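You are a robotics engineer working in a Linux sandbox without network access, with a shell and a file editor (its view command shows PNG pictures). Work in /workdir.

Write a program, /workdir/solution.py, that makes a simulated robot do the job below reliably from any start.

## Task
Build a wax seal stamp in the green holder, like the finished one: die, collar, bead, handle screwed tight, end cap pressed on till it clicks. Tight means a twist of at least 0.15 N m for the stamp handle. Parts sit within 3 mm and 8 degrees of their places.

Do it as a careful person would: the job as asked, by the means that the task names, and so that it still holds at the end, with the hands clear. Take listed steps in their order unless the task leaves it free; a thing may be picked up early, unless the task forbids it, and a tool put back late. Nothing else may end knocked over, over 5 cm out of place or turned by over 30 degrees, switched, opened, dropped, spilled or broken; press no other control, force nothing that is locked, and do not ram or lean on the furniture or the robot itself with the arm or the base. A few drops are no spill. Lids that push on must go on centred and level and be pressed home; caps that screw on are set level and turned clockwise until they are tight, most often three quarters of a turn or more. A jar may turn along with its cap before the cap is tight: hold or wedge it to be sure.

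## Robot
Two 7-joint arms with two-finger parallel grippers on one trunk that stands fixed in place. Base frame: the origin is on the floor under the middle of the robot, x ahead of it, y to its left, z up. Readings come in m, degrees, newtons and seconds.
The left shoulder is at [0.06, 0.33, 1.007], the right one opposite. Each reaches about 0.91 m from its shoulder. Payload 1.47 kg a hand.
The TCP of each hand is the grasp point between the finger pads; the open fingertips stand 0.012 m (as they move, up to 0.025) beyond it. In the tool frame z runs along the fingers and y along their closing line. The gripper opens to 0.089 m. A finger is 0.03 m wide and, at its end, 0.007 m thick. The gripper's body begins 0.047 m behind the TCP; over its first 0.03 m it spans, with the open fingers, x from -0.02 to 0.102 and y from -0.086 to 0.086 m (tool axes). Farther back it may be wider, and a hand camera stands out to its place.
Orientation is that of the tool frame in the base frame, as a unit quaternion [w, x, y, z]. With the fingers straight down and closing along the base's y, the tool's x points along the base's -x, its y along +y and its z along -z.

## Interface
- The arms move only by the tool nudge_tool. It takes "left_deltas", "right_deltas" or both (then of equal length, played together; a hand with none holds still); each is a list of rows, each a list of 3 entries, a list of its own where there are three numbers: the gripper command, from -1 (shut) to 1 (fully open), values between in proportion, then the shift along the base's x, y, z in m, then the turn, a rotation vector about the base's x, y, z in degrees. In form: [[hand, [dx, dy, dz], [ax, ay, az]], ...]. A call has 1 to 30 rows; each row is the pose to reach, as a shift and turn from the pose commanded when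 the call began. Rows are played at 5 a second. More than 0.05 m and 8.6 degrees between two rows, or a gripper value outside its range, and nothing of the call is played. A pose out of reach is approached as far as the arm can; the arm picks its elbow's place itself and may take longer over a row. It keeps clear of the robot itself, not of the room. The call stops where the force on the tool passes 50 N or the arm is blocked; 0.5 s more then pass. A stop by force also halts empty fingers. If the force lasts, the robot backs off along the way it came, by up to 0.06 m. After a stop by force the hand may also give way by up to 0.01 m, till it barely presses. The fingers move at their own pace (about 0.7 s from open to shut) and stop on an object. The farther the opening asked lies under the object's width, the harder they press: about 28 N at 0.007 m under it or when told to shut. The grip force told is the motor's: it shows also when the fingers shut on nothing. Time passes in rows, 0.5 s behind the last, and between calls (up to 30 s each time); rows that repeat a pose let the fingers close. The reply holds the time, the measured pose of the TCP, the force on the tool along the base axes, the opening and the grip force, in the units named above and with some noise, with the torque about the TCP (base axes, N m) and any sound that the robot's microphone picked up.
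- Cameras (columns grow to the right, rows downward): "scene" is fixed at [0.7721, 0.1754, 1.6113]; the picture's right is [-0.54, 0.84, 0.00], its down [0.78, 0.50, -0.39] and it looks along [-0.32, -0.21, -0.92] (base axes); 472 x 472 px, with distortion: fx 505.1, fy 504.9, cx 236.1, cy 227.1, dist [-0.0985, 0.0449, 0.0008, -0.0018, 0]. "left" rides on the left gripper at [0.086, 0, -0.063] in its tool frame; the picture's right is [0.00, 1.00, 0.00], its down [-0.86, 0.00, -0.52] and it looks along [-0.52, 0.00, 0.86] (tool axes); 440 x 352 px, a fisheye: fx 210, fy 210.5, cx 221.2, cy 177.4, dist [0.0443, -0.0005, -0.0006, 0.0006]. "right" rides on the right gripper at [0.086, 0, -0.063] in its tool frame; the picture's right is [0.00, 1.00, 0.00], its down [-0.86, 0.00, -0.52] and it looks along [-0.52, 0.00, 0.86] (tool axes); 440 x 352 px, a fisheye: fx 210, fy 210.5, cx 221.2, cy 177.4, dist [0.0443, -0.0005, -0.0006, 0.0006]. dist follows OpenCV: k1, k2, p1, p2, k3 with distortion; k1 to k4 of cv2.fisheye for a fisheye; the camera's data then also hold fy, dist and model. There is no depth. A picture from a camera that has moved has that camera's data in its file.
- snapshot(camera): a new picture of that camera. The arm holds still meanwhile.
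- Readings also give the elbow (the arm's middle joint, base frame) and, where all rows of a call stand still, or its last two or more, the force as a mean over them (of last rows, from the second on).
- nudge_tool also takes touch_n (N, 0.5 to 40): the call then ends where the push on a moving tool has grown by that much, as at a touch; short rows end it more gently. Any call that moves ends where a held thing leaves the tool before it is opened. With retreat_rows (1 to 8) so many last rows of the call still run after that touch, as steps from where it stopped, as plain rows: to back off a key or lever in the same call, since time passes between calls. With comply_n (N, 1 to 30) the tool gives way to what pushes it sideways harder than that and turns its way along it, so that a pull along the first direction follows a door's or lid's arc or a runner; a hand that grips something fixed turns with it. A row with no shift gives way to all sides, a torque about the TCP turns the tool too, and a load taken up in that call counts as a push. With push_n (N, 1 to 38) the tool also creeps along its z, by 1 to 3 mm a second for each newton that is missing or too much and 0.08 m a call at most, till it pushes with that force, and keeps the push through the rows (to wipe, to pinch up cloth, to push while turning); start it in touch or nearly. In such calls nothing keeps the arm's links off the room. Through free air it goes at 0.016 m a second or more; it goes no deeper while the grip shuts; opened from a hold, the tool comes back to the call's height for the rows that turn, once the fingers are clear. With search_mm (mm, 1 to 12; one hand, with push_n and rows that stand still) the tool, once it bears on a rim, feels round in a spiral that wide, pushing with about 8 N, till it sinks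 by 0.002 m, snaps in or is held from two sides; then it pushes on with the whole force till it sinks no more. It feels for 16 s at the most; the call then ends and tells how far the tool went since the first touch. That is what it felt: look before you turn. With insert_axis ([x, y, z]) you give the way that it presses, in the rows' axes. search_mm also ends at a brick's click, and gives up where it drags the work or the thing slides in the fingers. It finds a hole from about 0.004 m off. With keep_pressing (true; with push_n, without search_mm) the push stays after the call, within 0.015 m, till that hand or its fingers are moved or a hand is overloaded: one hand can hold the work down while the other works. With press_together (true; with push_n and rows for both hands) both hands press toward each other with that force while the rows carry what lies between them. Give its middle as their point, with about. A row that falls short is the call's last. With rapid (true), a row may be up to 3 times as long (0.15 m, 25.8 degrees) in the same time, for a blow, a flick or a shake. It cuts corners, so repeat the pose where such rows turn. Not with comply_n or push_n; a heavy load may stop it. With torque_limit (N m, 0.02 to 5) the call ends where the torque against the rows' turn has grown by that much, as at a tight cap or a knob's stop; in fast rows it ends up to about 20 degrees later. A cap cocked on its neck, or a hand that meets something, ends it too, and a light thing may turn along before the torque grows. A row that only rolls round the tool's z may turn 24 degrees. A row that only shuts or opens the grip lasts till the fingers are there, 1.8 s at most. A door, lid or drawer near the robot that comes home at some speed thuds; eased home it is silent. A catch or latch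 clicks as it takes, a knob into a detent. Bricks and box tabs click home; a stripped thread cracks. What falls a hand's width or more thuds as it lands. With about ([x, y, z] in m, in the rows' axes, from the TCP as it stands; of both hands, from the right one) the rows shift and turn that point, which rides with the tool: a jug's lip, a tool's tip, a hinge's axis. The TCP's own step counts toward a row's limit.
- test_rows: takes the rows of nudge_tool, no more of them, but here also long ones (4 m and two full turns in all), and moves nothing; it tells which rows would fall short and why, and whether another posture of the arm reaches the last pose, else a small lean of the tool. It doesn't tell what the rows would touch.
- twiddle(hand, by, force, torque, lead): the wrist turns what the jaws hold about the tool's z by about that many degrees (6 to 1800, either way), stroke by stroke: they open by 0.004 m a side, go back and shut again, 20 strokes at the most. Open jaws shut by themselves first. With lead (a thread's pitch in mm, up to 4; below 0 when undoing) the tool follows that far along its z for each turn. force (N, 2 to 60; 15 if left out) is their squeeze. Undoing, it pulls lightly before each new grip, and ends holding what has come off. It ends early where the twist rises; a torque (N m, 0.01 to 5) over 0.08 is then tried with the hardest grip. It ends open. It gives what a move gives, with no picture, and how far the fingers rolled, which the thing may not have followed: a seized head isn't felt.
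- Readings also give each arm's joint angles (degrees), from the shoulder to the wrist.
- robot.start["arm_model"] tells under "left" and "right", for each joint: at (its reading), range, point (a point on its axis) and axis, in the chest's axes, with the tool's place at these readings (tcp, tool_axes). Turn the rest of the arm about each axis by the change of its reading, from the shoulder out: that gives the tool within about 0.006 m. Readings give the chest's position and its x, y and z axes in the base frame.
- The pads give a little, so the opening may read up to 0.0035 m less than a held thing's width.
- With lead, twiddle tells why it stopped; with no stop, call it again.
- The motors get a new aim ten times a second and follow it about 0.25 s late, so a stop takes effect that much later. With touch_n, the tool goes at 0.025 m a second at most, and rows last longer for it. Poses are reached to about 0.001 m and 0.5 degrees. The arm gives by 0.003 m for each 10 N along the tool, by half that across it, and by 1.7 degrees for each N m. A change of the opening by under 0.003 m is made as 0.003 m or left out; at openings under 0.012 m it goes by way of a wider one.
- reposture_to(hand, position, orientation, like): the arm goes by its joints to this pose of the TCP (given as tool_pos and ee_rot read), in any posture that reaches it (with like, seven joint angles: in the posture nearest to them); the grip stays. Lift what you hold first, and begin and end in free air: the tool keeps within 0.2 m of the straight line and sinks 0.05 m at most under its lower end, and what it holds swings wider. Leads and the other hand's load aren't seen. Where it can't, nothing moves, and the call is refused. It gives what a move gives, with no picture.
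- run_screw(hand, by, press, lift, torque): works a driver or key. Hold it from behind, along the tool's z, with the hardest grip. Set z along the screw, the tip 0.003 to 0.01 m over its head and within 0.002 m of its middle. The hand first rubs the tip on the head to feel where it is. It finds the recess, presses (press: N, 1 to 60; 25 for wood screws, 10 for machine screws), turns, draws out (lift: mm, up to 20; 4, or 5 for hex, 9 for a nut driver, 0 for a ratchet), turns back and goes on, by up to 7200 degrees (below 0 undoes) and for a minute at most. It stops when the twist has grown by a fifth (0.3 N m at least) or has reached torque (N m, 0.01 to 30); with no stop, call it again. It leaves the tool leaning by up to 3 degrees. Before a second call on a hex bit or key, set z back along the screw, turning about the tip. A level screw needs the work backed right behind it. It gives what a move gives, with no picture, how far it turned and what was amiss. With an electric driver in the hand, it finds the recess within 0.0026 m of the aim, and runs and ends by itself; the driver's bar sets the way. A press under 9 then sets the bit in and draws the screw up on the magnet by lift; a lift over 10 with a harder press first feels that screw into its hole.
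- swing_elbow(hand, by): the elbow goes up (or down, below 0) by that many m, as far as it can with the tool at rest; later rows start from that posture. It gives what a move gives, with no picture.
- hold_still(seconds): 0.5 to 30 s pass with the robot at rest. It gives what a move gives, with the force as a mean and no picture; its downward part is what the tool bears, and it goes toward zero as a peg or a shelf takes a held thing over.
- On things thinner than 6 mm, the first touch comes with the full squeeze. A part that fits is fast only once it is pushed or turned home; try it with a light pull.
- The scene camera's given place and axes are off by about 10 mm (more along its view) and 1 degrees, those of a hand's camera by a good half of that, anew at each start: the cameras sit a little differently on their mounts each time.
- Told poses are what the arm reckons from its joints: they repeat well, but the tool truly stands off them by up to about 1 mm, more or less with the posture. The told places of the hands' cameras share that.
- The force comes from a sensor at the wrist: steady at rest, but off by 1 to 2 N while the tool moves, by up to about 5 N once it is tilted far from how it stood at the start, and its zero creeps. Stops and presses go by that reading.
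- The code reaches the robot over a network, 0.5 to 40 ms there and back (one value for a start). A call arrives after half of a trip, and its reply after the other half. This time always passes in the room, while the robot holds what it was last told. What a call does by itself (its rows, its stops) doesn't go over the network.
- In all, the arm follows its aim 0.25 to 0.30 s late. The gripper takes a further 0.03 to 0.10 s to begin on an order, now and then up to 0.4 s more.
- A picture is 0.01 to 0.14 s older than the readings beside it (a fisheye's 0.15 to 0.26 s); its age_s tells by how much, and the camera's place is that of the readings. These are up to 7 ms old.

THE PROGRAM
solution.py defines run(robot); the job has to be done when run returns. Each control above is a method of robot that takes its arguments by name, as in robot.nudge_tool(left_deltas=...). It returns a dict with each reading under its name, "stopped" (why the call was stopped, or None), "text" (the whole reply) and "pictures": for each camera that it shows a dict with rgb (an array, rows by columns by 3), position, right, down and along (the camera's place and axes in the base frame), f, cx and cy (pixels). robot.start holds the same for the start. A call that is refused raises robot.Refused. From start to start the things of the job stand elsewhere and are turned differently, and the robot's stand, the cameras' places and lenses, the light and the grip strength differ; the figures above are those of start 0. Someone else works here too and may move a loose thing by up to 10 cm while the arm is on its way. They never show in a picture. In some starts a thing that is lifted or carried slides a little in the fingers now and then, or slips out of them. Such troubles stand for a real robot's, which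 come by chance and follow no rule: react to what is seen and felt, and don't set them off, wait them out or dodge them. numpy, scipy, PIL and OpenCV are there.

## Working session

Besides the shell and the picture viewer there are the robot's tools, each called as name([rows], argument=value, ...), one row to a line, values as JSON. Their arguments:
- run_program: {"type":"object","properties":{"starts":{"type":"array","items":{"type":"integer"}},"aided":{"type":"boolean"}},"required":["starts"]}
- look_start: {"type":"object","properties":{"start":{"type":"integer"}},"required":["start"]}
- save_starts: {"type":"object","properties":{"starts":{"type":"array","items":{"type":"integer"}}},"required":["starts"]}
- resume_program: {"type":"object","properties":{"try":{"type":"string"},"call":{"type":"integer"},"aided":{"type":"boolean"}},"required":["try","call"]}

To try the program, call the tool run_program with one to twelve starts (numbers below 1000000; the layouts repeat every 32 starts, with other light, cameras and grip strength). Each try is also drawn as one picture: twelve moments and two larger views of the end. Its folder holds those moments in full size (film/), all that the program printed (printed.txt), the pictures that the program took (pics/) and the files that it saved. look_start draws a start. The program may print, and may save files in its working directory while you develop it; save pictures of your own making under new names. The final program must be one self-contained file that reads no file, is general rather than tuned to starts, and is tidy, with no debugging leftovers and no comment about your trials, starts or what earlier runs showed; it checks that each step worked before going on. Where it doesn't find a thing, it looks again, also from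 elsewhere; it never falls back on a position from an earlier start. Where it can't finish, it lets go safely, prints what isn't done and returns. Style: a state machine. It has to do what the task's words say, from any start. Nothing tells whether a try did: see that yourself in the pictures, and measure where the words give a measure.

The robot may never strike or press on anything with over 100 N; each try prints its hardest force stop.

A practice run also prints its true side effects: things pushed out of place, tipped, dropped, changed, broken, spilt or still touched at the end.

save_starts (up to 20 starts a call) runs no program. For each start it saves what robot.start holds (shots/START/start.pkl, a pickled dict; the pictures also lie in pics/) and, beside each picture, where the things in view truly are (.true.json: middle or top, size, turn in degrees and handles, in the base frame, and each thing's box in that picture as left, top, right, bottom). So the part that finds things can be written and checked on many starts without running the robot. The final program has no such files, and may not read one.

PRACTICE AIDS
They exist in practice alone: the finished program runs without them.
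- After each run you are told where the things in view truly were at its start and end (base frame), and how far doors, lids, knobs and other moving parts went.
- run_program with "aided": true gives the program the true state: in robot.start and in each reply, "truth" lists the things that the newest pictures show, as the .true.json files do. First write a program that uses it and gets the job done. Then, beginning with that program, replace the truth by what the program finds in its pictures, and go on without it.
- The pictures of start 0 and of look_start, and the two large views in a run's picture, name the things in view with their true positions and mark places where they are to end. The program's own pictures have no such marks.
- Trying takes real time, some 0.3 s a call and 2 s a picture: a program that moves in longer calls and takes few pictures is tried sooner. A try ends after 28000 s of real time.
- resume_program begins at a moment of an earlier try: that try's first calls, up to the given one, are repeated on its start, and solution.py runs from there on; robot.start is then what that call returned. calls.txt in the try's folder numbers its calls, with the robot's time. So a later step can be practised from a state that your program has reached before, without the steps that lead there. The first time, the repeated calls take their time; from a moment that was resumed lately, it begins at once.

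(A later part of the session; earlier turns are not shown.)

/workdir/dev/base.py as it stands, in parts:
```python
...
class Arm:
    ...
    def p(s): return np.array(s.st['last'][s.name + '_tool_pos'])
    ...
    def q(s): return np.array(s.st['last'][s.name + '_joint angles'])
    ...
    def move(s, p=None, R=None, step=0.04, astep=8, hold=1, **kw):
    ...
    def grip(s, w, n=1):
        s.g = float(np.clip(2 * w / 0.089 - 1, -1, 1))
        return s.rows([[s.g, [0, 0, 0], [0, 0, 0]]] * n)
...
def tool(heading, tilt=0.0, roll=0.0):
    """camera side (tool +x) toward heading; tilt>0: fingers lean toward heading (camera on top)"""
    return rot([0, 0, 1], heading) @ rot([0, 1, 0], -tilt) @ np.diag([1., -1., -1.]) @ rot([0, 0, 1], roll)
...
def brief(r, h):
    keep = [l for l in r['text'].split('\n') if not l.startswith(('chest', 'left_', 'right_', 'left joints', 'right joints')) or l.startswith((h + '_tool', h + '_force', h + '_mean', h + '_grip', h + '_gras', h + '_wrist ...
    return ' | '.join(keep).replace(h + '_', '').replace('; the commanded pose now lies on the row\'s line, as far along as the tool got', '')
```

View /workdir/start0/pics/000_scene.png

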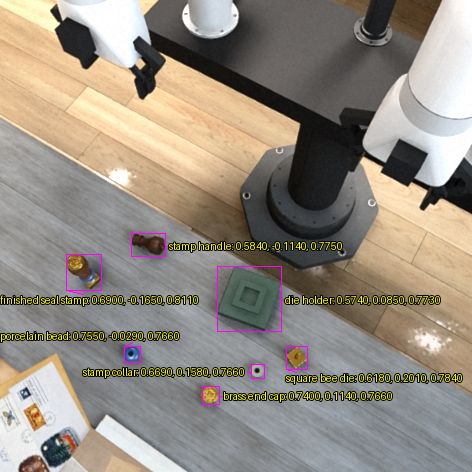

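```bash
cd /workdir; cat dev/show.py; cat dev/list.py; python3 dev/list.py | head -60; ls shots/0 shots/0/pics; cat shots/0/pics/000_scene.true.json | head -c 2500
```

```text
import sys,cv2,numpy as np,glob
# show.py out scale cols files... (optional crop x0,y0,x1,y1)
out=sys.argv[1]; sc=float(sys.argv[2]); cols=int(sys.argv[3]); crop=None; fs=sys.argv[4:]
if ',' in fs[0]: crop=list(map(int,fs[0].split(','))); fs=fs[1:]
ims=[]
for f in fs:
    im=cv2.imread(f)
    if crop: im=im[crop[1]:crop[3],crop[0]:crop[2]]
    im=cv2.resize(im,None,fx=sc,fy=sc,interpolation=cv2.INTER_CUBIC)
    cv2.putText(im,'/'.join(f.split('/')[-3::2]),(3,14),0,0.45,(0,0,255),1)
    ims.append(im)
H=max(i.shape[0] for i in ims);W=max(i.shape[1] for i in ims)
ims=[cv2.copyMakeBorder(i,0,H-i.shape[0],0,W-i.shape[1],0) for i in ims]
while len(ims)%cols: ims.append(ims[0]*0)
cv2.imwrite(out,np.vstack([np.hstack(ims[i:i+cols]) for i in range(0,len(ims),cols)]))
import json,pickle,numpy as np
for s in range(32):
    T={}
    for c in ['scene','left','right']:
        for t in json.load(open(f'shots/{s}/pics/000_{c}.true.json'))['things']:
            T.setdefault(t['name'],t)
    st=pickle.load(open(f'shots/{s}/start.pkl','rb'))
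    print('==',s,st['left_tool_pos'],st['right_tool_pos'],st['chest position'],np.round(st['pictures']['scene']['position'],2), st['pictures']['scene']['rgb'].shape)
    for n,t in T.items():
        print('   %-22s'%n,t['centre'],t['size'],t['yaw'],t['tilt'],t['foot_top_z'])
== 0 [0.4229, 0.1875, 1.0652] [0.4703, -0.1971, 1.0605] [0.0001, -0.0001, 1.007] [0.77 0.18 1.61] (472, 472, 3)
   die holder             [0.574, 0.085, 0.773] [0.085, 0.085, 0.027] 12.0 0 [0.76, 0.787]
   square bee die         [0.618, 0.201, 0.784] [0.025, 0.025, 0.049] 67.0 0 [0.76, 0.809]
   stamp collar           [0.669, 0.158, 0.766] [0.021, 0.021, 0.012] 174.0 0 [0.76, 0.772]
   porcelain bead         [0.755, -0.029, 0.766] [0.026, 0.026, 0.013] 69.0 0 [0.76, 0.773]
   stamp handle           [0.584, -0.114, 0.775] [0.032, 0.032, 0.058] -77.0 82 [0.755, 0.795]
   brass end cap          [0.74, 0.114, 0.766] [0.027, 0.027, 0.012] -140.0 0 [0.76, 0.772]
   finished seal stamp    [0.69, -0.165, 0.811] [0.032, 0.032, 0.102] -100.0 0 [0.76, 0.862]
== 1 [0.3886, 0.5597, 1.0801] [0.3824, -0.2606, 1.1132] [-0.0, 0.0, 1.0072] [0.9  0.02 2.15] (472, 472, 3)
   die holder             [0.691, -0.096, 0.773] [0.085, 0.085, 0.027] 67.0 0 [0.76, 0.787]
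   square bee die         [0.69, -0.186, 0.784] [0.025, 0.025, 0.049] -4.0 0 [0.76, 0.809]
   stamp collar           [0.735, 0.062, 0.766] [0.021, 0.021, 0.012] 43.0 0 [0.76, 0.772]
   porcelain bead         [0.61, 0.177, 0.766] [0.026, 0.026, 0.013] 165.0 0 [0.76, 0.773]
   stamp handle           [0.621, -0.249, 0.775] [0.032, 0.032, 0.058] 140.0 82 [0.755, 0.795]
   brass end cap          [0.678, 0.033, 0.766] [0.027, 0.027, 0.012] -95.0 0 [0.76, 0.772]
   finished seal stamp    [0.69, -0.265, 0.811] [0.032, 0.032, 0.102] -100.0 0 [0.76, 0.862]
== 2 [0.34, 0.617, 1.0277] [0.3767, -0.1085, 1.073] [-0.0, -0.0001, 1.0069] [0.55 0.08 1.85] (472, 472, 3)
   die holder             [0.64, 0.057, 0.773] [0.085, 0.085, 0.027] 113.0 0 [0.76, 0.787]
   square bee die         [0.631, 0.191, 0.784] [0.025, 0.025, 0.049] 125.0 0 [0.76, 0.809]
   stamp collar           [0.746, 0.203, 0.766] [0.021, 0.021, 0.012] -93.0 0 [0.76, 0.772]
   porcelain bead         [0.706, 0.254, 0.766] [0.026, 0.026, 0.013] -84.0 0 [0.76, 0.773]
   stamp handle           [0.639, -0.18, 0.775] [0.032, 0.032, 0.058] 116.0 82 [0.755, 0.795]
   brass end cap          [0.753, -0.008, 0.766] [0.027, 0.027, 0.012] 20.0 0 [0.76, 0.772]
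   finished seal stamp    [0.69, -0.115, 0.811] [0.032, 0.032, 0.102] -100.0 0 [0.76, 0.862]
== 3 [0.3983, 0.2351, 1.0698] [0.4517, -0.1022, 1.0353] [-0.0, -0.0, 1.0068] [0.65 0.08 1.68] (472, 472, 3)
   die holder             [0.665, 0.036, 0.773] [0.085, 0.085, 0.027] 173.0 0 [0.76, 0.787]
   square bee die         [0.657, 0.26, 0.784] [0.025, 0.025, 0.049] -177.0 0 [0.76, 0.809]
   stamp collar           [0.712, 0.241, 0.766] [0.021, 0.021, 0.012] -174.0 0 [0.76, 0.772]
   porcelain bead         [0.78, 0.027, 0.766] [0.026, 0.026, 0.013] 76.0 0 [0.76, 0.773]
   stamp handle           [0.563, 0.186, 0.775] [0.032, 0.032, 0.058] -140.0 82 [0.755, 0.795]
   brass end cap          [0.635, 0.157, 0.766] [0.027, 0.027, 0.012] 34.0 0 [0.76, 0.772]
   finished seal stamp    [0.69, -0.115, 0.811] [0.032, 0.032, 0.102] -100.0 0 [0.76, 0.862]
== 4 [0.379, 0.0992, 1.1131] [0.4181, -0.1982, 1.0203] [0.0001, -0.0001, 1.0071] [ 0.62 -0.23  1.65] (472, 472, 3)
   die holder             [0.66, 0.046, 0.773] [0.085, 0.085, 0.027] -136.0 0 [0.76, 0.787]
   square bee die         [0.715, -0.108, 0.784] [0.025, 0.025, 0.049] -168.0 0 [0.76, 0.809]
   stamp collar           [0.575, -0.287, 0.766] [0.021, 0.021, 0.012] -165.0 0 [0.76, 0.772]
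   porcelain bead         [0.641, -0.087, 0.766] [0.026, 0.026, 0.013] -102.0 0 [0.76, 0.773]
   stamp handle           [0.545, -0.067, 0.775] [0.032, 0.032, 0.058] 136.0 82 [0.755, 0.795]
   brass end cap          [0.634, -0.159, 0.766] [0.027, 0.027, 0.012] 105.0 0 [0.76, 0.772]
   finished seal stamp    [0.64, -0.315, 0.811] [0.032, 0.032, 0.102] -100.0 0 [0.76, 0.862]
== 5 [0.3832, 0.5662, 1.0858] [0.4683, -0.3334, 1.018] [0.0, -0.0, 1.0072] [ 0.64 -0.18  1.82] (472, 472, 3)
   die holder             [0.668, -0.024, 0.773] [0.085, 0.085, 0.027] 69.0 0 [0.76, 0.787]
   square bee die         [0.647, 0.084, 0.784] [0.025, 0.025, 0.049] -77.0 0 [0.76, 0.809]
   stamp collar           [0.611, -0.14, 0.766] [0.021, 0.021, 0.012] 47.0 0 [0.76, 0.772]
   porcelain bead         [0.616, 0.153, 0.766] [0.026, 0.026, 0.013] -175.0 0 [0.76, 0.773]
   stamp handle           [0.68, -0.13, 0.775] [0.032, 0.032, 0.058] -54.0 82 [0.755, 0.795]
   brass end cap          [0.686, 0.134, 0.766] [0.027, 0.027, 0.012] -66.0 0 [0.76, 0.772]
   finished seal stamp    [0.69, -0.215, 0.811] [0.032, 0.032, 0.102] -100.0 0 [0.76, 0.862]
== 6 [0.3696, 0.1285, 1.0976] [0.4452, -0.6738, 0.9838] [0.0001, -0.0001, 1.007] [0.68 0.06 1.78] (472, 472, 3)
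   die holder             [0.626, 0.067, 0.773] [0.085, 0.085, 0.027] -92.0 0 [0.76, 0.787]
   square bee die         [0.645, -0.047, 0.784] [0.025, 0.025, 0.049] 155.0 0 [0.76, 0.809]
   stamp collar           [0.706, 0.121, 0.766] [0.021, 0.021, 0.012] 93.0 0 [0.76, 0.772]
   porcelain bead         [0.745, -0.223, 0.766] [0.026, 0.026, 0.013] -170.0 0 [0.76, 0.773]
   stamp handle           [0.611, -0.199, 0.775] [0.032, 0.032, 0.058] 169.0 82 [0.755, 0.795]
   brass end cap          [0.723, -0.082, 0.766] [0.027, 0.027, 0.012] -34.0 0 [0.76, 0.772]
== 7 [0.3798, 0.2643, 1.1136] [0.3788, -0.0985, 1.0719] [0.0001, -0.0001, 1.0069] [0.8  0.04 1.65] (472, 472, 3)
   die holder             [0.715, 0.124, 0.773] [0.085, 0.085, 0.027] -71.0 0 [0.76, 0.787]
   square bee die         [0.619, 0.118, 0.784] [0.025, 0.025, 0.049] 156.0 0 [0.76, 0.809]
   stamp collar           [0.544, 0.068, 0.766] [0.021, 0.021, 0.012] -30.0 0 [0.76, 0.772]
   porcelain bead         [0.543, 0.015, 0.766] [0.026, 0.026, 0.013] -117.0 0 [0.76, 0.773]
shots/0:
pics
start.pkl

shots/0/pics:
000_left.json
000_left.png
000_left.true.json
000_right.json
000_right.png
000_right.true.json
000_scene.json
000_scene.png
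000_scene.true.json
{"time_s": 0.0, "things": [{"name": "die holder", "centre": [0.574, 0.085, 0.773], "size": [0.085, 0.085, 0.027], "yaw": 12.0, "tilt": 0, "foot_top_z": [0.76, 0.787], "box": [217, 266, 281, 331]}, {"name": "square bee die", "centre": [0.618, 0.201, 0.784], "size": [0.025, 0.025, 0.049], "yaw": 67.0, "tilt": 0, "foot_top_z": [0.76, 0.809], "box": [286, 346, 307, 369]}, {"name": "stamp collar", "centre": [0.669, 0.158, 0.766], "size": [0.021, 0.021, 0.012], "yaw": 174.0, "tilt": 0, "foot_top_z": [0.76, 0.772], "box": [251, 364, 264, 378]}, {"name": "porcelain bead", "centre": [0.755, -0.029, 0.766], "size": [0.026, 0.026, 0.013], "yaw": 69.0, "tilt": 0, "foot_top_z": [0.76, 0.773], "box": [124, 346, 140, 362]}, {"name": "stamp handle", "centre": [0.584, -0.114, 0.775], "size": [0.032, 0.032, 0.058], "yaw": -77.0, "tilt": 82, "foot_top_z": [0.755, 0.795], "box": [131, 233, 165, 256]}, {"name": "brass end cap", "centre": [0.74, 0.114, 0.766], "size": [0.027, 0.027, 0.012], "yaw": -140.0, "tilt": 0, "foot_top_z": [0.76, 0.772], "box": [202, 386, 219, 404]}, {"name": "finished seal stamp", "centre": [0.69, -0.165, 0.811], "size": [0.032, 0.032, 0.102], "yaw": -100.0, "tilt": 0, "foot_top_z": [0.76, 0.862], "box": [66, 254, 101, 290]}]}Traceback (most recent call last):
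  File "/workdir/dev/list.py", line 8, in <module>
    print('==',s,st['left_tool_pos'],st['right_tool_pos'],st['chest position'],np.round(st['pictures']['scene']['position'],2), st['pictures']['scene']['rgb'].shape)
    ~~~~~^^^^^^^^^^^^^^^^^^^^^^^^^^^^^^^^^^^^^^^^^^^^^^^^^^^^^^^^^^^^^^^^^^^^^^^^^^^^^^^^^^^^^^^^^^^^^^^^^^^^^^^^^^^^^^^^^^^^^^^^^^^^^^^^^^^^^^^^^^^^^^^^^^^^^^^^^^^^
BrokenPipeError: [Errno 32] Broken pipe
```

```bash
cd /workdir; ls runs/008_start0/pics | grep png | tr '\n' ' '; python3 - <<'E'
import pickle
o=pickle.load(open('runs/008_start0/out.pkl','rb'))
import cv2,numpy as np
print(len(o),[ (i,x['tag'],x['hand']) for i,x in enumerate(o)])
print(o[0]['pic'].keys()); print(o[0]['last'].keys())
ims=[x['pic']['rgb'][...,::-1].copy() for x in o]
for i,im in enumerate(ims): cv2.putText(im,str(i),(5,20),0,0.7,(0,0,255),2)
ims=ims[:16]
cv2.imwrite('dev/v.png',np.vstack([np.hstack(ims[i:i+4]) for i in range(0,16,4)]))
E
```

```text
000_left.png 000_right.png 000_scene.png 006_left.png 011_left.png 015_left.png 017_left.png 022_left.png 024_left.png 027_left.png 029_left.png 032_left.png 036_left.png 040_left.png 042_left.png 047_left.png 049_left.png 052_left.png 054_left.png 057_left.png 061_left.png 065_left.png 067_left.png 072_left.png 074_left.png 077_left.png 079_left.png 082_left.png 089_right.png 091_right.png 093_right.png 095_right.png 098_right.png 101_right.png 105_right.png 111_left.png 114_left.png 116_left.png 121_left.png 123_left.png 126_left.png 128_left.png 39 [(0, 'die', 'left'), (1, 'die', 'left'), (2, 'die', 'left'), (3, 'die', 'left'), (4, 'die', 'left'), (5, 'die', 'left'), (6, 'die', 'left'), (7, 'die', 'left'), (8, 'die', 'left'), (9, 'collar', 'left'), (10, 'collar', 'left'), (11, 'collar', 'left'), (12, 'collar', 'left'), (13, 'collar',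 'left'), (14, 'collar', 'left'), (15, 'collar', 'left'), (16, 'collar', 'left'), (17, 'bead', 'left'), (18, 'bead', 'left'), (19, 'bead', 'left'), (20, 'bead', 'left'), (21, 'bead', 'left'), (22, 'bead', 'left'), (23, 'bead', 'left'), (24, 'bead', 'left'), (25, 'handle', 'right'), (26, 'handle', 'right'), (27, 'handle', 'right'), (28, 'handle', 'right'), (29, 'handle', 'right'), (30, 'handle', 'right'), (31, 'handle', 'right'), (32, 'handle', 'left'), (33, 'handle', 'left'), (34, 'handle', 'left'), (35, 'handle', 'left'), (36, 'handle', 'left'), (37, 'handle', 'left'), (38, 'handle', 'left')]
dict_keys(['position', 'right', 'down', 'along', 'f', 'cx', 'cy', 'fy', 'dist', 'model', 'age_s', 'rgb'])
dict_keys(['stopped', 'text', 'clock', 'left_tool_pos', 'left_ee_rot', 'left_force', 'left_mean force', 'left_wrist_torque', 'left_grip_width', 'left_grasp_force', 'left_joint angles', 'left_elbow', 'right_tool_pos', 'right_ee_rot', 'right_force', 'right_mean force', 'right_wrist_torque', 'right_grip_width', 'right_grasp_force', 'right_joint angles', 'right_elbow', "left joints allow a turn about the tool's z of", 'chest position', 'chest axes', 'truth'])
```

View /workdir/dev/v.png

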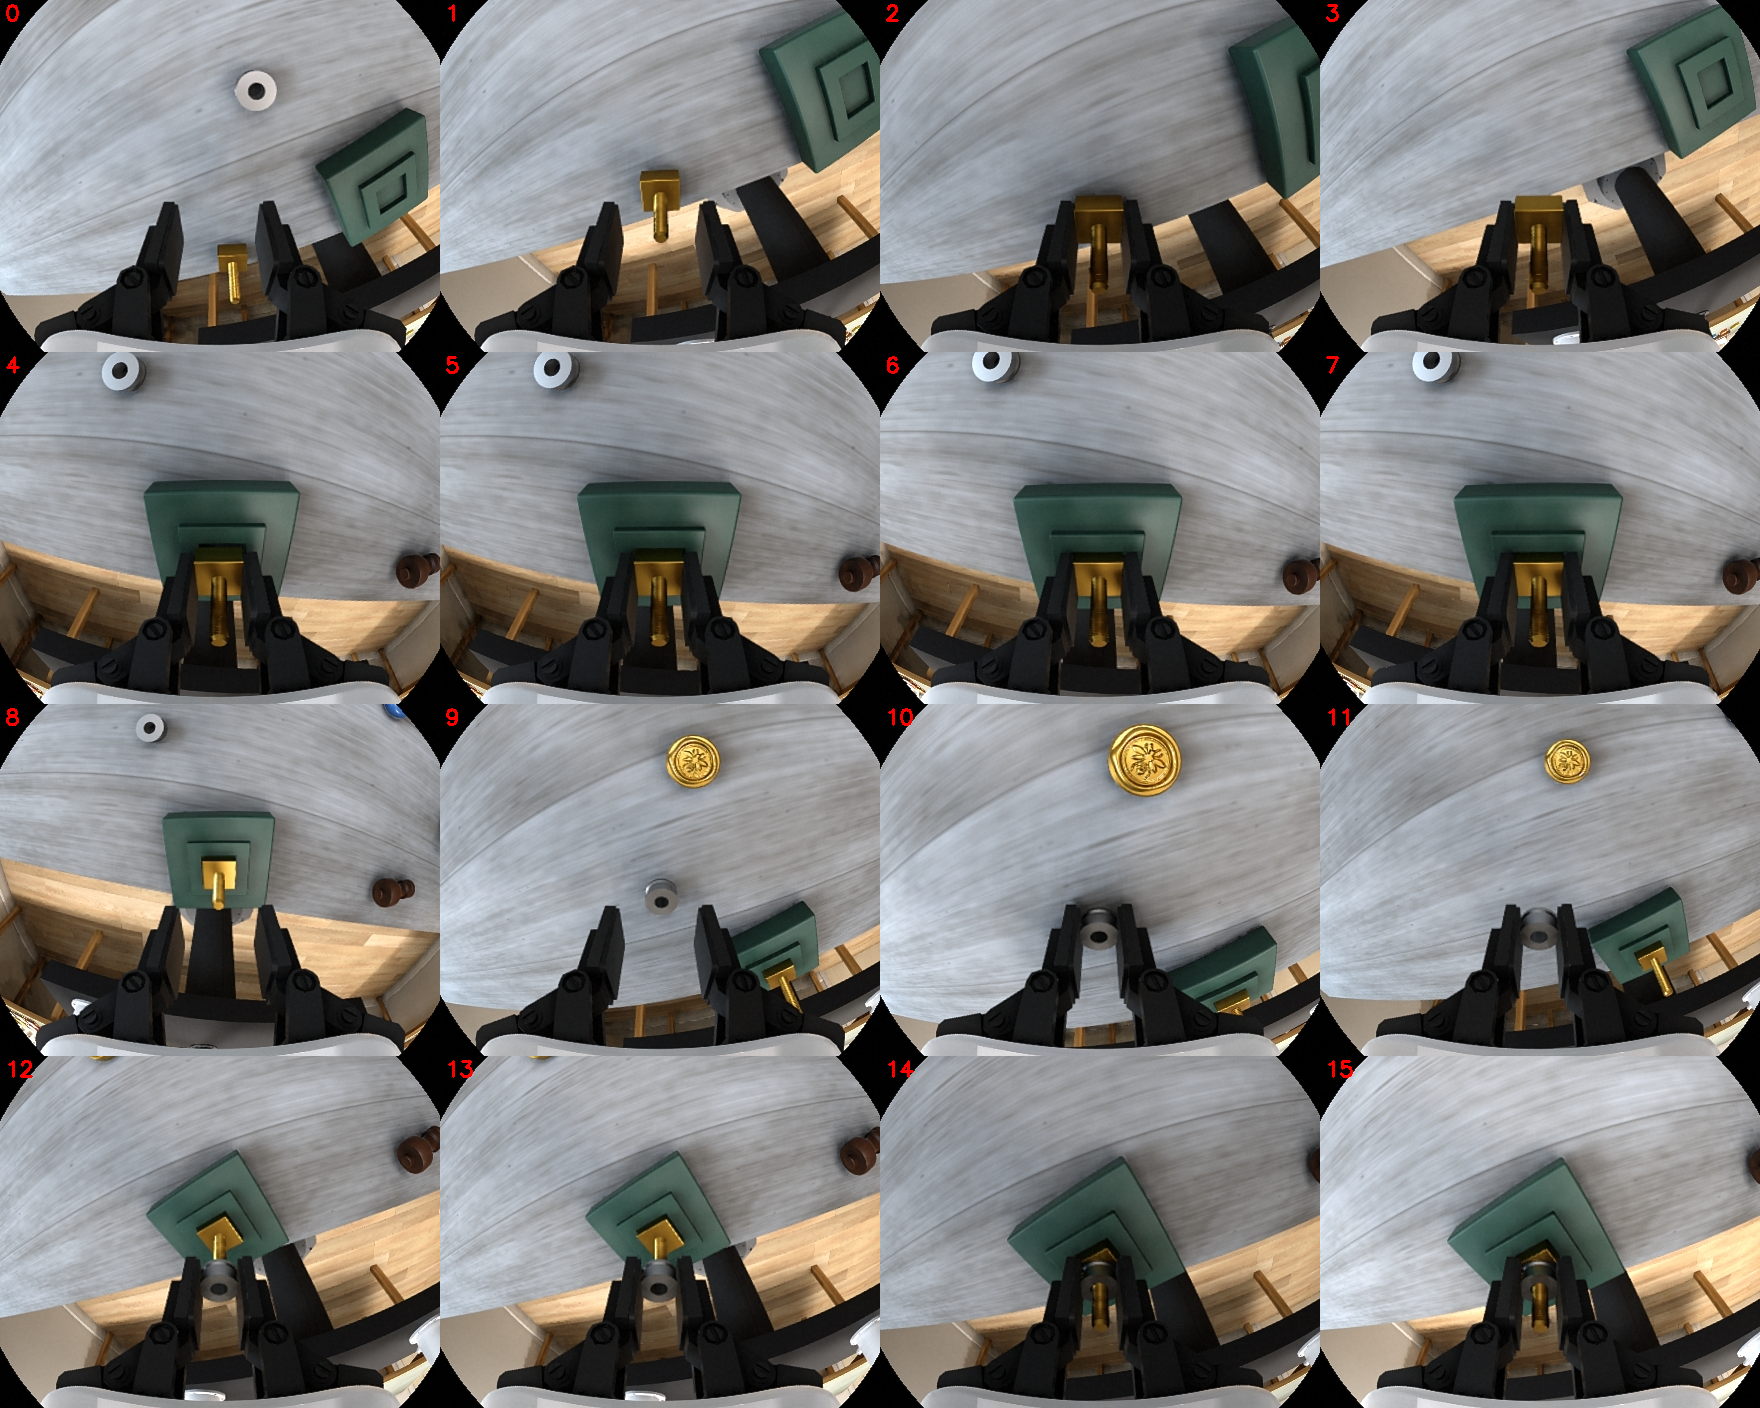

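```bash
cd /workdir; cat dev/e7.py; cat dev/e8.py; tail -30 runs/009_start0/calls.txt | cut -c1-200; cat runs/009_start0/printed.txt | cut -c1-700 | tail -20
```

```text
def run(robot):
    st = {'last': robot.start}
    L = Arm(robot, 'left', st)
    L.g = 2 * 0.023 / 0.089 - 1
    def P(tag, r): 
        print(tag, brief(r, 'left'), 'j7', L.q[6])
        r = robot.snapshot(camera='left')
        print('     ', [(t['name'][-6:], t['centre'], t['yaw'], t['tilt']) for t in r['truth'] if t['name'].split()[-1] in ('handle', 'holder', 'die', 'bead')])
    P('open', L.grip(0.045, 2))
    P('back', L.move(L.p + [0, 0, 0.003], rot([0, 0, 1], 120) @ L.R, hold=2))
    P('grip', L.grip(0.023, 3))
    for k in range(3):
        P('turn', L.rows([[L.g, [0, 0, 0], [0, 0, -10 * (i + 1)]] for i in range(9)], push_n=3, torque_limit=0.15))
    P('open', L.grip(0.045, 2))
    P('back', L.move(L.p, rot([0, 0, 1], 180) @ L.R, hold=2))
    for k in range(3):
        r = robot.twiddle(hand='left', by=360, force=15, torque=0.2, lead=1.25); st['last'] = r
        P('twiddle', r)
def run(robot):
    st = {'last': robot.start}
    L = Arm(robot, 'left', st)
    def P(tag, r): 
        print(tag, brief(r, 'left'), 'j7', L.q[6])
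        r = robot.snapshot(camera='left')
        print('     ', [(t['name'][-6:], t['centre'], t['yaw'], t['tilt']) for t in r['truth'] if t['name'].split()[-1] in ('handle', 'holder', 'die')])
    r = robot.twiddle(hand='left', by=540, force=15, torque=0.07, lead=1.25); st['last'] = r
    P('twiddle', r)
    L.g = 2 * 0.047 / 0.089 - 1
    P('back', L.move(L.p, tool(20), hold=2))
    P('grip', L.grip(0.02, 3))
    for lim in (0.1, 0.2, 0.3, 0.4):
        P('press', L.rows([[L.g, [0, 0, 0], [0, 0, 0]]] * 4, push_n=10, keep_pressing=True))
        P('turn %.1f' % lim, L.rows([[L.g, [0, 0, 0], [0, 0, -1 * (i + 1)]] for i in range(30)], push_n=10, torque_limit=lim, keep_pressing=True))
        r = robot.hold_still(seconds=0.5); st['last'] = r; print(brief(r, 'left'))
101 160.2 s nudge_tool
102 160.2 s snapshot
103 161.8 s nudge_tool
104 161.8 s snapshot
105 179.5 s nudge_tool
106 179.5 s snapshot
107 180.6 s nudge_tool
108 180.6 s snapshot
109 181.8 s nudge_tool
110 181.8 s snapshot
111 185.7 s nudge_tool
112 185.7 s snapshot
113 187.1 s nudge_tool
114 187.1 s snapshot
115 189.5 s nudge_tool
116 189.5 s snapshot
117 191.9 s nudge_tool
118 191.9 s snapshot
119 194.2 s nudge_tool
120 194.2 s snapshot
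121 195.4 s nudge_tool
122 195.4 s snapshot
123 201.0 s nudge_tool
124 201.0 s snapshot
125 220.8 s twiddle
126 220.8 s snapshot
127 248.2 s twiddle
128 248.2 s snapshot
129 276.0 s twiddle
130 276.0 s snapshot
back clock: 185.7 | tool_pos: [0.5737, 0.0885, 0.8771] | force: [0.2, 0.1, 0.1] | mean force: [0.08, -0.12, 0.13] | wrist_torque: [-0.03, 0.03, 0.0] | grip_width: 0.0449 | grasp_force: 0.1 j7 106.3
      [('holder', [0.572, 0.086, 0.773], 13.0, 0), ('ee die', [0.572, 0.086, 0.806], 104.0, 0), ('n bead', [0.572, 0.087, 0.813], 77.0, 0), ('handle', [0.572, 0.086, 0.854], -164.0, 0)]
grip clock: 187.1 | tool_pos: [0.5737, 0.0885, 0.8772] | force: [0.0, -0.1, 0.2] | mean force: [-0.02, -0.11, 0.2] | wrist_torque: [0.0, -0.01, -0.01] | grip_width: 0.032 | grasp_force: 27.4 j7 106.3
      [('holder', [0.572, 0.086, 0.773], 13.0, 0), ('ee die', [0.572, 0.086, 0.807], 104.0, 1), ('n bead', [0.573, 0.087, 0.814], 77.0, 1), ('handle', [0.574, 0.087, 0.854], -164.0, 1)]
turn clock: 189.5 | tool_pos: [0.5736, 0.0862, 0.8765] | force: [-0.5, -2.1, 3.4] | wrist_torque: [-0.23, 0.06, 0.03] | grip_width: 0.0316 | grasp_force: 26.9 j7 21.0
      [('holder', [0.572, 0.086, 0.773], 13.0, 0), ('ee die', [0.572, 0.086, 0.807], 101.0, 0), ('n bead', [0.572, 0.087, 0.814], 75.0, 0), ('handle', [0.572, 0.086, 0.854], 106.0, 0)]
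turn clock: 191.9 | tool_pos: [0.5718, 0.0867, 0.8762] | force: [-1.8, -1.8, 3.0] | wrist_torque: [-0.08, 0.19, 0.03] | grip_width: 0.0316 | grasp_force: 27.9 j7 -64.1
      [('holder', [0.572, 0.086, 0.773], 13.0, 0), ('ee die', [0.572, 0.087, 0.807], 102.0, 1), ('n bead', [0.572, 0.088, 0.814], 76.0, 1), ('handle', [0.572, 0.088, 0.853], 16.0, 1)]
turn clock: 194.2 | tool_pos: [0.573, 0.0875, 0.8761] | force: [-0.7, -1.7, 2.6] | wrist_torque: [-0.16, 0.0, 0.01] | grip_width: 0.0316 | grasp_force: 27.6 j7 -148.3
      [('holder', [0.572, 0.086, 0.773], 13.0, 0), ('ee die', [0.573, 0.087, 0.807], 102.0, 2), ('n bead', [0.573, 0.088, 0.814], 76.0, 2), ('handle', [0.574, 0.087, 0.853], -74.0, 2)]
open clock: 195.4 | tool_pos: [0.5736, 0.0878, 0.8751] | force: [0.2, -0.1, 0.1] | mean force: [-0.1, -0.24, 0.66] | wrist_torque: [0.0, 0.03, 0.0] | grip_width: 0.0452 | grasp_force: 0.2 j7 -148.0
      [('holder', [0.572, 0.086, 0.773], 13.0, 0), ('ee die', [0.572, 0.087, 0.806], 102.0, 0), ('n bead', [0.572, 0.088, 0.813], 76.0, 0), ('handle', [0.572, 0.087, 0.853], -74.0, 0)]
back clock: 201.0 | tool_pos: [0.5734, 0.0879, 0.8754] | force: [0.0, 0.0, 0.0] | mean force: [0.19, -0.04, 0.07] | wrist_torque: [-0.01, 0.0, 0.0] | grip_width: 0.0452 | grasp_force: 0.0 j7 21.0
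      [('holder', [0.572, 0.086, 0.773], 13.0, 0), ('ee die', [0.572, 0.087, 0.806], 102.0, 0), ('n bead', [0.572, 0.088, 0.813], 76.0, 0), ('handle', [0.572, 0.087, 0.853], -74.0, 0)]
twiddle clock: 220.8 | tool_pos: [0.5714, 0.0865, 0.8744] | force: [0.1, -0.3, 0.2] | mean force: [0.05, -0.31, 0.08] | wrist_torque: [0.03, 0.02, 0.01] | grip_width: 0.0472 | grasp_force: 0.0 | fingers rolled: 360.0 | strokes: 3 j7 -148.5
      [('holder', [0.572, 0.086, 0.773], 13.0, 0), ('ee die', [0.572, 0.086, 0.806], 101.0, 0), ('n bead', [0.572, 0.087, 0.813], 74.0, 0), ('handle', [0.572, 0.086, 0.852], -73.0, 0)]
twiddle clock: 248.2 | tool_pos: [0.5718, 0.0866, 0.8736] | force: [-0.2, -0.3, 0.2] | mean force: [-0.1, -0.37, 0.23] | wrist_torque: [0.03, -0.02, 0.01] | grip_width: 0.0472 | grasp_force: 0.1 | fingers rolled: 360.0 | strokes: 3 j7 -148.6
      [('holder', [0.572, 0.086, 0.773], 13.0, 0), ('ee die', [0.572, 0.086, 0.806], 101.0, 0), ('n bead', [0.572, 0.087, 0.813], 74.0, 0), ('handle', [0.572, 0.086, 0.85], -73.0, 0)]
twiddle clock: 276.0 | tool_pos: [0.5719, 0.0868, 0.8728] | force: [0.1, -0.2, 0.1] | mean force: [0.01, -0.4, 0.09] | wrist_torque: [0.02, 0.02, 0.0] | grip_width: 0.0472 | grasp_force: 0.0 | fingers rolled: 360.0 | strokes: 3 j7 -148.7
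      [('holder', [0.572, 0.086, 0.773], 13.0, 0), ('ee die', [0.572, 0.086, 0.806], 101.0, 0), ('n bead', [0.572, 0.087, 0.813], 74.0, 0), ('handle', [0.572, 0.086, 0.849], -73.0, 0)]
```

```bash
cd /workdir; cat > dev/e9.py <<'E'
def run(robot):
    st = {'last': robot.start}
    L = Arm(robot, 'left', st)
    T = {}
    out = []
    def P(tag, r, n='handle'): 
        print(tag, brief(r, 'left'), 'j7', L.q[6])
        r = robot.snapshot(camera='left')
        for t in r['truth']: T[t['name'].split()[-1]] = t
        out.append(dict(tag=n, hand='left', pic=r['pictures']['left'], last={k: v for k, v in st['last'].items() if k not in ('pictures',)}))
        print('     ', [(t['name'][-6:], t['centre'], t['yaw'], t['tilt']) for t in r['truth'] if t['name'].split()[-1] in ('handle', 'holder', 'die', 'cap')])
    r = robot.twiddle(hand='left', by=540, force=15, torque=0.25, lead=1.25); st['last'] = r
    P('twiddle', r)
    L.g = 2 * 0.047 / 0.089 - 1
    L.move(L.p + [0, 0, 0.06])
    P('up', L.move(L.p, tool(0), hold=3))
    L.move([0.66, 0.114, 0.95], tool(-17, 20)); P('look', L.move(L.p, hold=3))
    C = lambda n: np.array(T[n]['centre']) + [0, 0.001, 0]
    R = tool(-17, 15); c = C('cap'); pad = np.array([-0.008, 0, 0.022])
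    g = np.array([c[0], c[1], 0.76 + 0.0065]) - R @ pad
    L.move([g[0], g[1], 0.92], R)
    P('above', L.move(g + [0, 0, 0.03], hold=3), 'cap')
    P('down', L.move(g, step=0.01, hold=3, touch_n=4), 'cap')
    P('grip', L.grip(0.016, 3), 'cap')
    off = L.p - [c[0], c[1], 0.76]
    P('lift', L.move(L.p + [0, 0, 0.13], step=0.02, hold=3), 'cap')
    H = C('handle')
    L.move(np.array([H[0], H[1], 0.89]) + off)
    P('over', L.move(np.array([H[0], H[1], 0.882]) + off, hold=3, step=0.01), 'cap')
    P('down', L.move(np.array([H[0], H[1], 0.868]) + off, step=0.001, touch_n=3), 'cap')
    print('cap foot z', L.p[2] - off[2])
    for f in (8, 15, 25):
        P('push %d' % f, L.move(L.p - [0, 0, 0.012], step=0.001, touch_n=f), 'cap')
        print('cap foot z', L.p[2] - off[2])
        if 'click' in st['last']['text']: break
        L.move(L.p + [0, 0, 0.0002 * f])
    P('open', L.grip(0.045, 2), 'cap')
    P('up', L.move(L.p + [0, 0, 0.05], step=0.01, hold=3), 'cap')
    pickle.dump(out, open('out.pkl', 'wb'))
E
cat dev/base.py dev/e9.py > solution.py
```

```text
(no output)
```

resume_program(try="009_start0", call=130, aided=true)

```text
start 0: the program ran to its end; ended at 339 s after 35 calls; force stops 0; side effects: none; picture: runs/011_start0/film.png
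truly, at the start (base frame, m): die holder middle [0.574, 0.085, 0.773], turned 12.0 degrees; square bee die middle [0.618, 0.201, 0.784], turned 67.0 degrees; stamp collar middle [0.669, 0.158, 0.766], turned 174.0 degrees; porcelain bead middle [0.755, -0.029, 0.766], turned 69.0 degrees; stamp handle middle [0.584, -0.114, 0.775], turned -77.0 degrees; brass end cap middle [0.74, 0.114, 0.766], turned -140.0 degrees; finished seal stamp middle [0.69, -0.165, 0.811], turned -100.0 degrees
truly, at the end (base frame, m): die holder middle [0.572, 0.086, 0.773], turned 11.0 degrees; square bee die middle [0.572, 0.086, 0.806], turned 102.0 degrees; stamp collar middle [0.573, 0.087, 0.801], turned -178.0 degrees; porcelain bead middle [0.572, 0.087, 0.813], turned 75.0 degrees; stamp handle middle [0.572, 0.086, 0.849], turned 171.0 degrees; brass end cap middle [0.572, 0.086, 0.878], turned -140.0 degrees; finished seal stamp middle [0.69, -0.165, 0.811], turned -100.0 degrees; manila tag card middle [0.924, 0.066, 0.768], turned -80.0 degrees; grey receipt card middle [0.924, 0.013, 0.769], turned -92.0 degrees; sleigh envelope middle [0.904, -0.074, 0.766], turned -113.0 degrees; vellum stamp envelope middle [0.973, 0.035, 0.772], turned -97.0 degrees; teddy bear envelope middle [0.943, -0.082, 0.766], turned -113.0 degrees; kraft paper bag middle [0.992, 0.061, 0.769], turned -90.0 degrees
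 ('nd cap', [0.572, 0.087, 0.889], -140.0, 0)]
down clock: 323.4 | tool_pos: [0.5739, 0.0858, 0.9036] | force: [-0.5, -0.2, 0.8] | wrist_torque: [0.03, 0.02, 0.01] | grip_width: 0.0264 | grasp_force: 26.6 | stopped in row 14 (left hand): the force on the tool changed by as much as was asked j7 14.3
      [('holder', [0.572, 0.086, 0.773], 11.0, 0), ('ee die', [0.572, 0.086, 0.807], 103.0, 0), ('handle', [0.572, 0.086, 0.849], 171.0, 0), ('nd cap', [0.573, 0.086, 0.879], -140.0, 0)]
cap foot z 0.8733
push 8 clock: 325.6 | tool_pos: [0.5745, 0.0857, 0.9038] | force: [-0.6, -0.2, 1.2] | wrist_torque: [0.06, 0.03, 0.02] | grip_width: 0.0264 | grasp_force: 26.9 | stopped in row 8 (left hand): the force on the tool changed by as much as was asked j7 14.3
      [('holder', [0.572, 0.086, 0.773], 11.0, 0), ('ee die', [0.572, 0.086, 0.807], 103.0, 1), ('handle', [0.573, 0.086, 0.849], 171.0, 1), ('nd cap', [0.573, 0.086, 0.879], -140.0, 0)]
cap foot z 0.8735
push 15 clock: 330.0 | tool_pos: [0.575, 0.0852, 0.9025] | force: [-2.5, 1.1, 11.7] | wrist_torque: [0.12, 0.07, -0.01] | grip_width: 0.0264 | grasp_force: 27.2 | heard: snap j7 14.5
      [('holder', [0.572, 0.086, 0.773], 11.0, 0), ('ee die', [0.573, 0.086, 0.807], 102.0, 1), ('handle', [0.574, 0.086, 0.849], 171.0, 1), ('nd cap', [0.574, 0.085, 0.878], -140.0, 1)]
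cap foot z 0.8722
push 25 clock: 334.3 | tool_pos: [0.5772, 0.0848, 0.8991] | force: [-2.9, 1.8, 19.1] | wrist_torque: [0.09, 0.12, -0.04] | grip_width: 0.0264 | grasp_force: 26.1 j7 14.7
      [('holder', [0.572, 0.086, 0.773], 11.0, 0), ('ee die', [0.573, 0.086, 0.807], 102.0, 2), ('handle', [0.575, 0.085, 0.849], 171.0, 2), ('nd cap', [0.576, 0.085, 0.878], -140.0, 2)]
cap foot z 0.8688
open clock: 336.9 | tool_pos: [0.5765, 0.0849, 0.8994] | force: [-0.2, -0.3, 0.0] | mean force: [-0.13, -0.17, 0.29] | wrist_torque: [0.05, -0.02, 0.02] | grip_width: 0.0445 | grasp_force: 0.0 j7 14.6
      [('holder', [0.572, 0.086, 0.773], 11.0, 0), ('ee die', [0.572, 0.086, 0.806], 102.0, 0), ('handle', [0.572, 0.086, 0.849], 171.0, 0), ('nd cap', [0.572, 0.086, 0.878], -140.0, 0)]
up clock: 339.2 | tool_pos: [0.5739, 0.0856, 0.9386] | force: [-0.4, -0.1, -0.1] | mean force: [-0.2, -0.2, 0.13] | wrist_torque: [0.02, -0.05, 0.01] | grip_width: 0.0445 | grasp_force: 0.0 j7 13.1
      [('holder', [0.572, 0.086, 0.773], 11.0, 0), ('ee die', [0.572, 0.086, 0.806], 102.0, 0), ('handle', [0.572, 0.086, 0.849], 171.0, 0), ('nd cap', [0.572, 0.086, 0.878], -140.0, 0)]
```

```bash
cd /workdir; cat runs/011_start0/printed.txt | cut -c1-600 | head -16; python3 - <<'E'
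import pickle
o=pickle.load(open('runs/011_start0/out.pkl','rb'))
import cv2,numpy as np
ims=[x['pic']['rgb'][...,::-1].copy() for x in o]
for i,im in enumerate(ims): cv2.putText(im,str(i),(5,20),0,0.7,(0,0,255),2)
ims=[ims[i] for i in (0,1,2,3,5,6,7,8,10,11,12,13)]
cv2.imwrite('dev/v.png',np.vstack([np.hstack(ims[i:i+4]) for i in range(0,12,4)]))
E
```

```text
twiddle clock: 299.9 | tool_pos: [0.5711, 0.0867, 0.8722] | force: [-0.2, -0.1, 0.2] | mean force: [-0.18, -0.19, 0.18] | wrist_torque: [0.01, -0.03, 0.0] | grip_width: 0.0472 | grasp_force: 0.1 | fingers rolled: 113.0 | strokes: 3 | stopped: the twist at the wrist rose to the torque asked for j7 -40.8
      [('holder', [0.572, 0.086, 0.773], 11.0, 0), ('ee die', [0.572, 0.086, 0.806], 103.0, 0), ('handle', [0.572, 0.086, 0.849], 171.0, 0), ('nd cap', [0.74, 0.114, 0.766], -140.0, 0)]
up clock: 304.3 | tool_pos: [0.5707, 0.0868, 0.9316] | force: [-0.1, -0.3, -0.1] | mean force: [-0.11, -0.22, -0.04] | wrist_torque: [0.03, -0.01, 0.0] | grip_width: 0.0472 | grasp_force: 0.1 j7 28.1
      [('holder', [0.572, 0.086, 0.773], 11.0, 0), ('ee die', [0.572, 0.086, 0.806], 103.0, 0), ('handle', [0.572, 0.086, 0.849], 171.0, 0), ('nd cap', [0.74, 0.114, 0.766], -140.0, 0)]
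look clock: 307.2 | tool_pos: [0.6603, 0.1147, 0.9507] | force: [-0.1, -0.4, 0.1] | mean force: [-0.21, -0.33, 0.1] | wrist_torque: [0.06, -0.01, 0.02] | grip_width: 0.0472 | grasp_force: 0.1 j7 7.0
      [('holder', [0.572, 0.086, 0.773], 11.0, 0), ('ee die', [0.572, 0.086, 0.806], 103.0, 0), ('handle', [0.572, 0.086, 0.849], 171.0, 0), ('nd cap', [0.74, 0.114, 0.766], -140.0, 0)]
above clock: 310.5 | tool_pos: [0.742, 0.115, 0.8199] | force: [0.0, -0.2, 0.3] | mean force: [0.09, -0.42, -0.1] | wrist_torque: [0.04, 0.02, 0.02] | grip_width: 0.0472 | grasp_force: 0.2 j7 4.6
      [('holder', [0.572, 0.086, 0.773], 11.0, 0), ('ee die', [0.572, 0.086, 0.806], 103.0, 0), ('handle', [0.572, 0.086, 0.849], 171.0, 0), ('nd cap', [0.74, 0.114, 0.766], -140.0, 0)]
down clock: 312.9 | tool_pos: [0.7418, 0.1147, 0.7903] | force: [0.0, -0.4, 0.2] | mean force: [-0.1, -0.26, 0.11] | wrist_torque: [0.06, 0.0, 0.01] | grip_width: 0.0472 | grasp_force: 0.0 j7 4.9
      [('holder', [0.572, 0.086, 0.773], 11.0, 0), ('ee die', [0.572, 0.086, 0.806], 103.0, 0), ('handle', [0.572, 0.086, 0.849], 171.0, 0), ('nd cap', [0.74, 0.114, 0.766], -140.0, 0)]
grip clock: 314.5 | tool_pos: [0.7418, 0.1146, 0.7903] | force: [-0.2, -0.3, 0.1] | mean force: [-0.15, -0.25, 0.17] | wrist_torque: [0.03, -0.02, 0.02] | grip_width: 0.0264 | grasp_force: 27.1 j7 4.9
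      [('holder', [0.572, 0.086, 0.773], 11.0, 0), ('ee die', [0.572, 0.086, 0.806], 103.0, 0), ('handle', [0.572, 0.086, 0.849], 171.0, 0), ('nd cap', [0.741, 0.115, 0.766], -140.0, 0)]
lift clock: 317.1 | tool_pos: [0.7418, 0.1139, 0.9199] | force: [-0.2, -0.1, -0.3] | mean force: [-0.29, -0.18, -0.31] | wrist_torque: [0.03, -0.02, 0.02] | grip_width: 0.0264 | grasp_force: 25.9 j7 3.8
      [('holder', [0.572, 0.086, 0.773], 11.0, 0), ('ee die', [0.572, 0.086, 0.806], 103.0, 0), ('handle', [0.572, 0.086, 0.849], 171.0, 0), ('nd cap', [0.74, 0.114, 0.896], -140.0, 0)]
over clock: 320.2 | tool_pos: [0.5734, 0.0861, 0.9129] | force: [-0.3, -0.2, -0.3] | mean force: [-0.1, -0.28, -0.26] | wrist_torque: [0.03, -0.03, 0.02] | grip_width: 0.0264 | grasp_force: 26.5 j7 14.0
      [('holder', [0.572, 0.086, 0.773], 11.0, 0), ('ee die', [0.572, 0.086, 0.806], 103.0, 0), ('handle', [0.572, 0.086, 0.849], 171.0, 0), ('nd cap', [0.572, 0.087, 0.889], -140.0, 0)]
```

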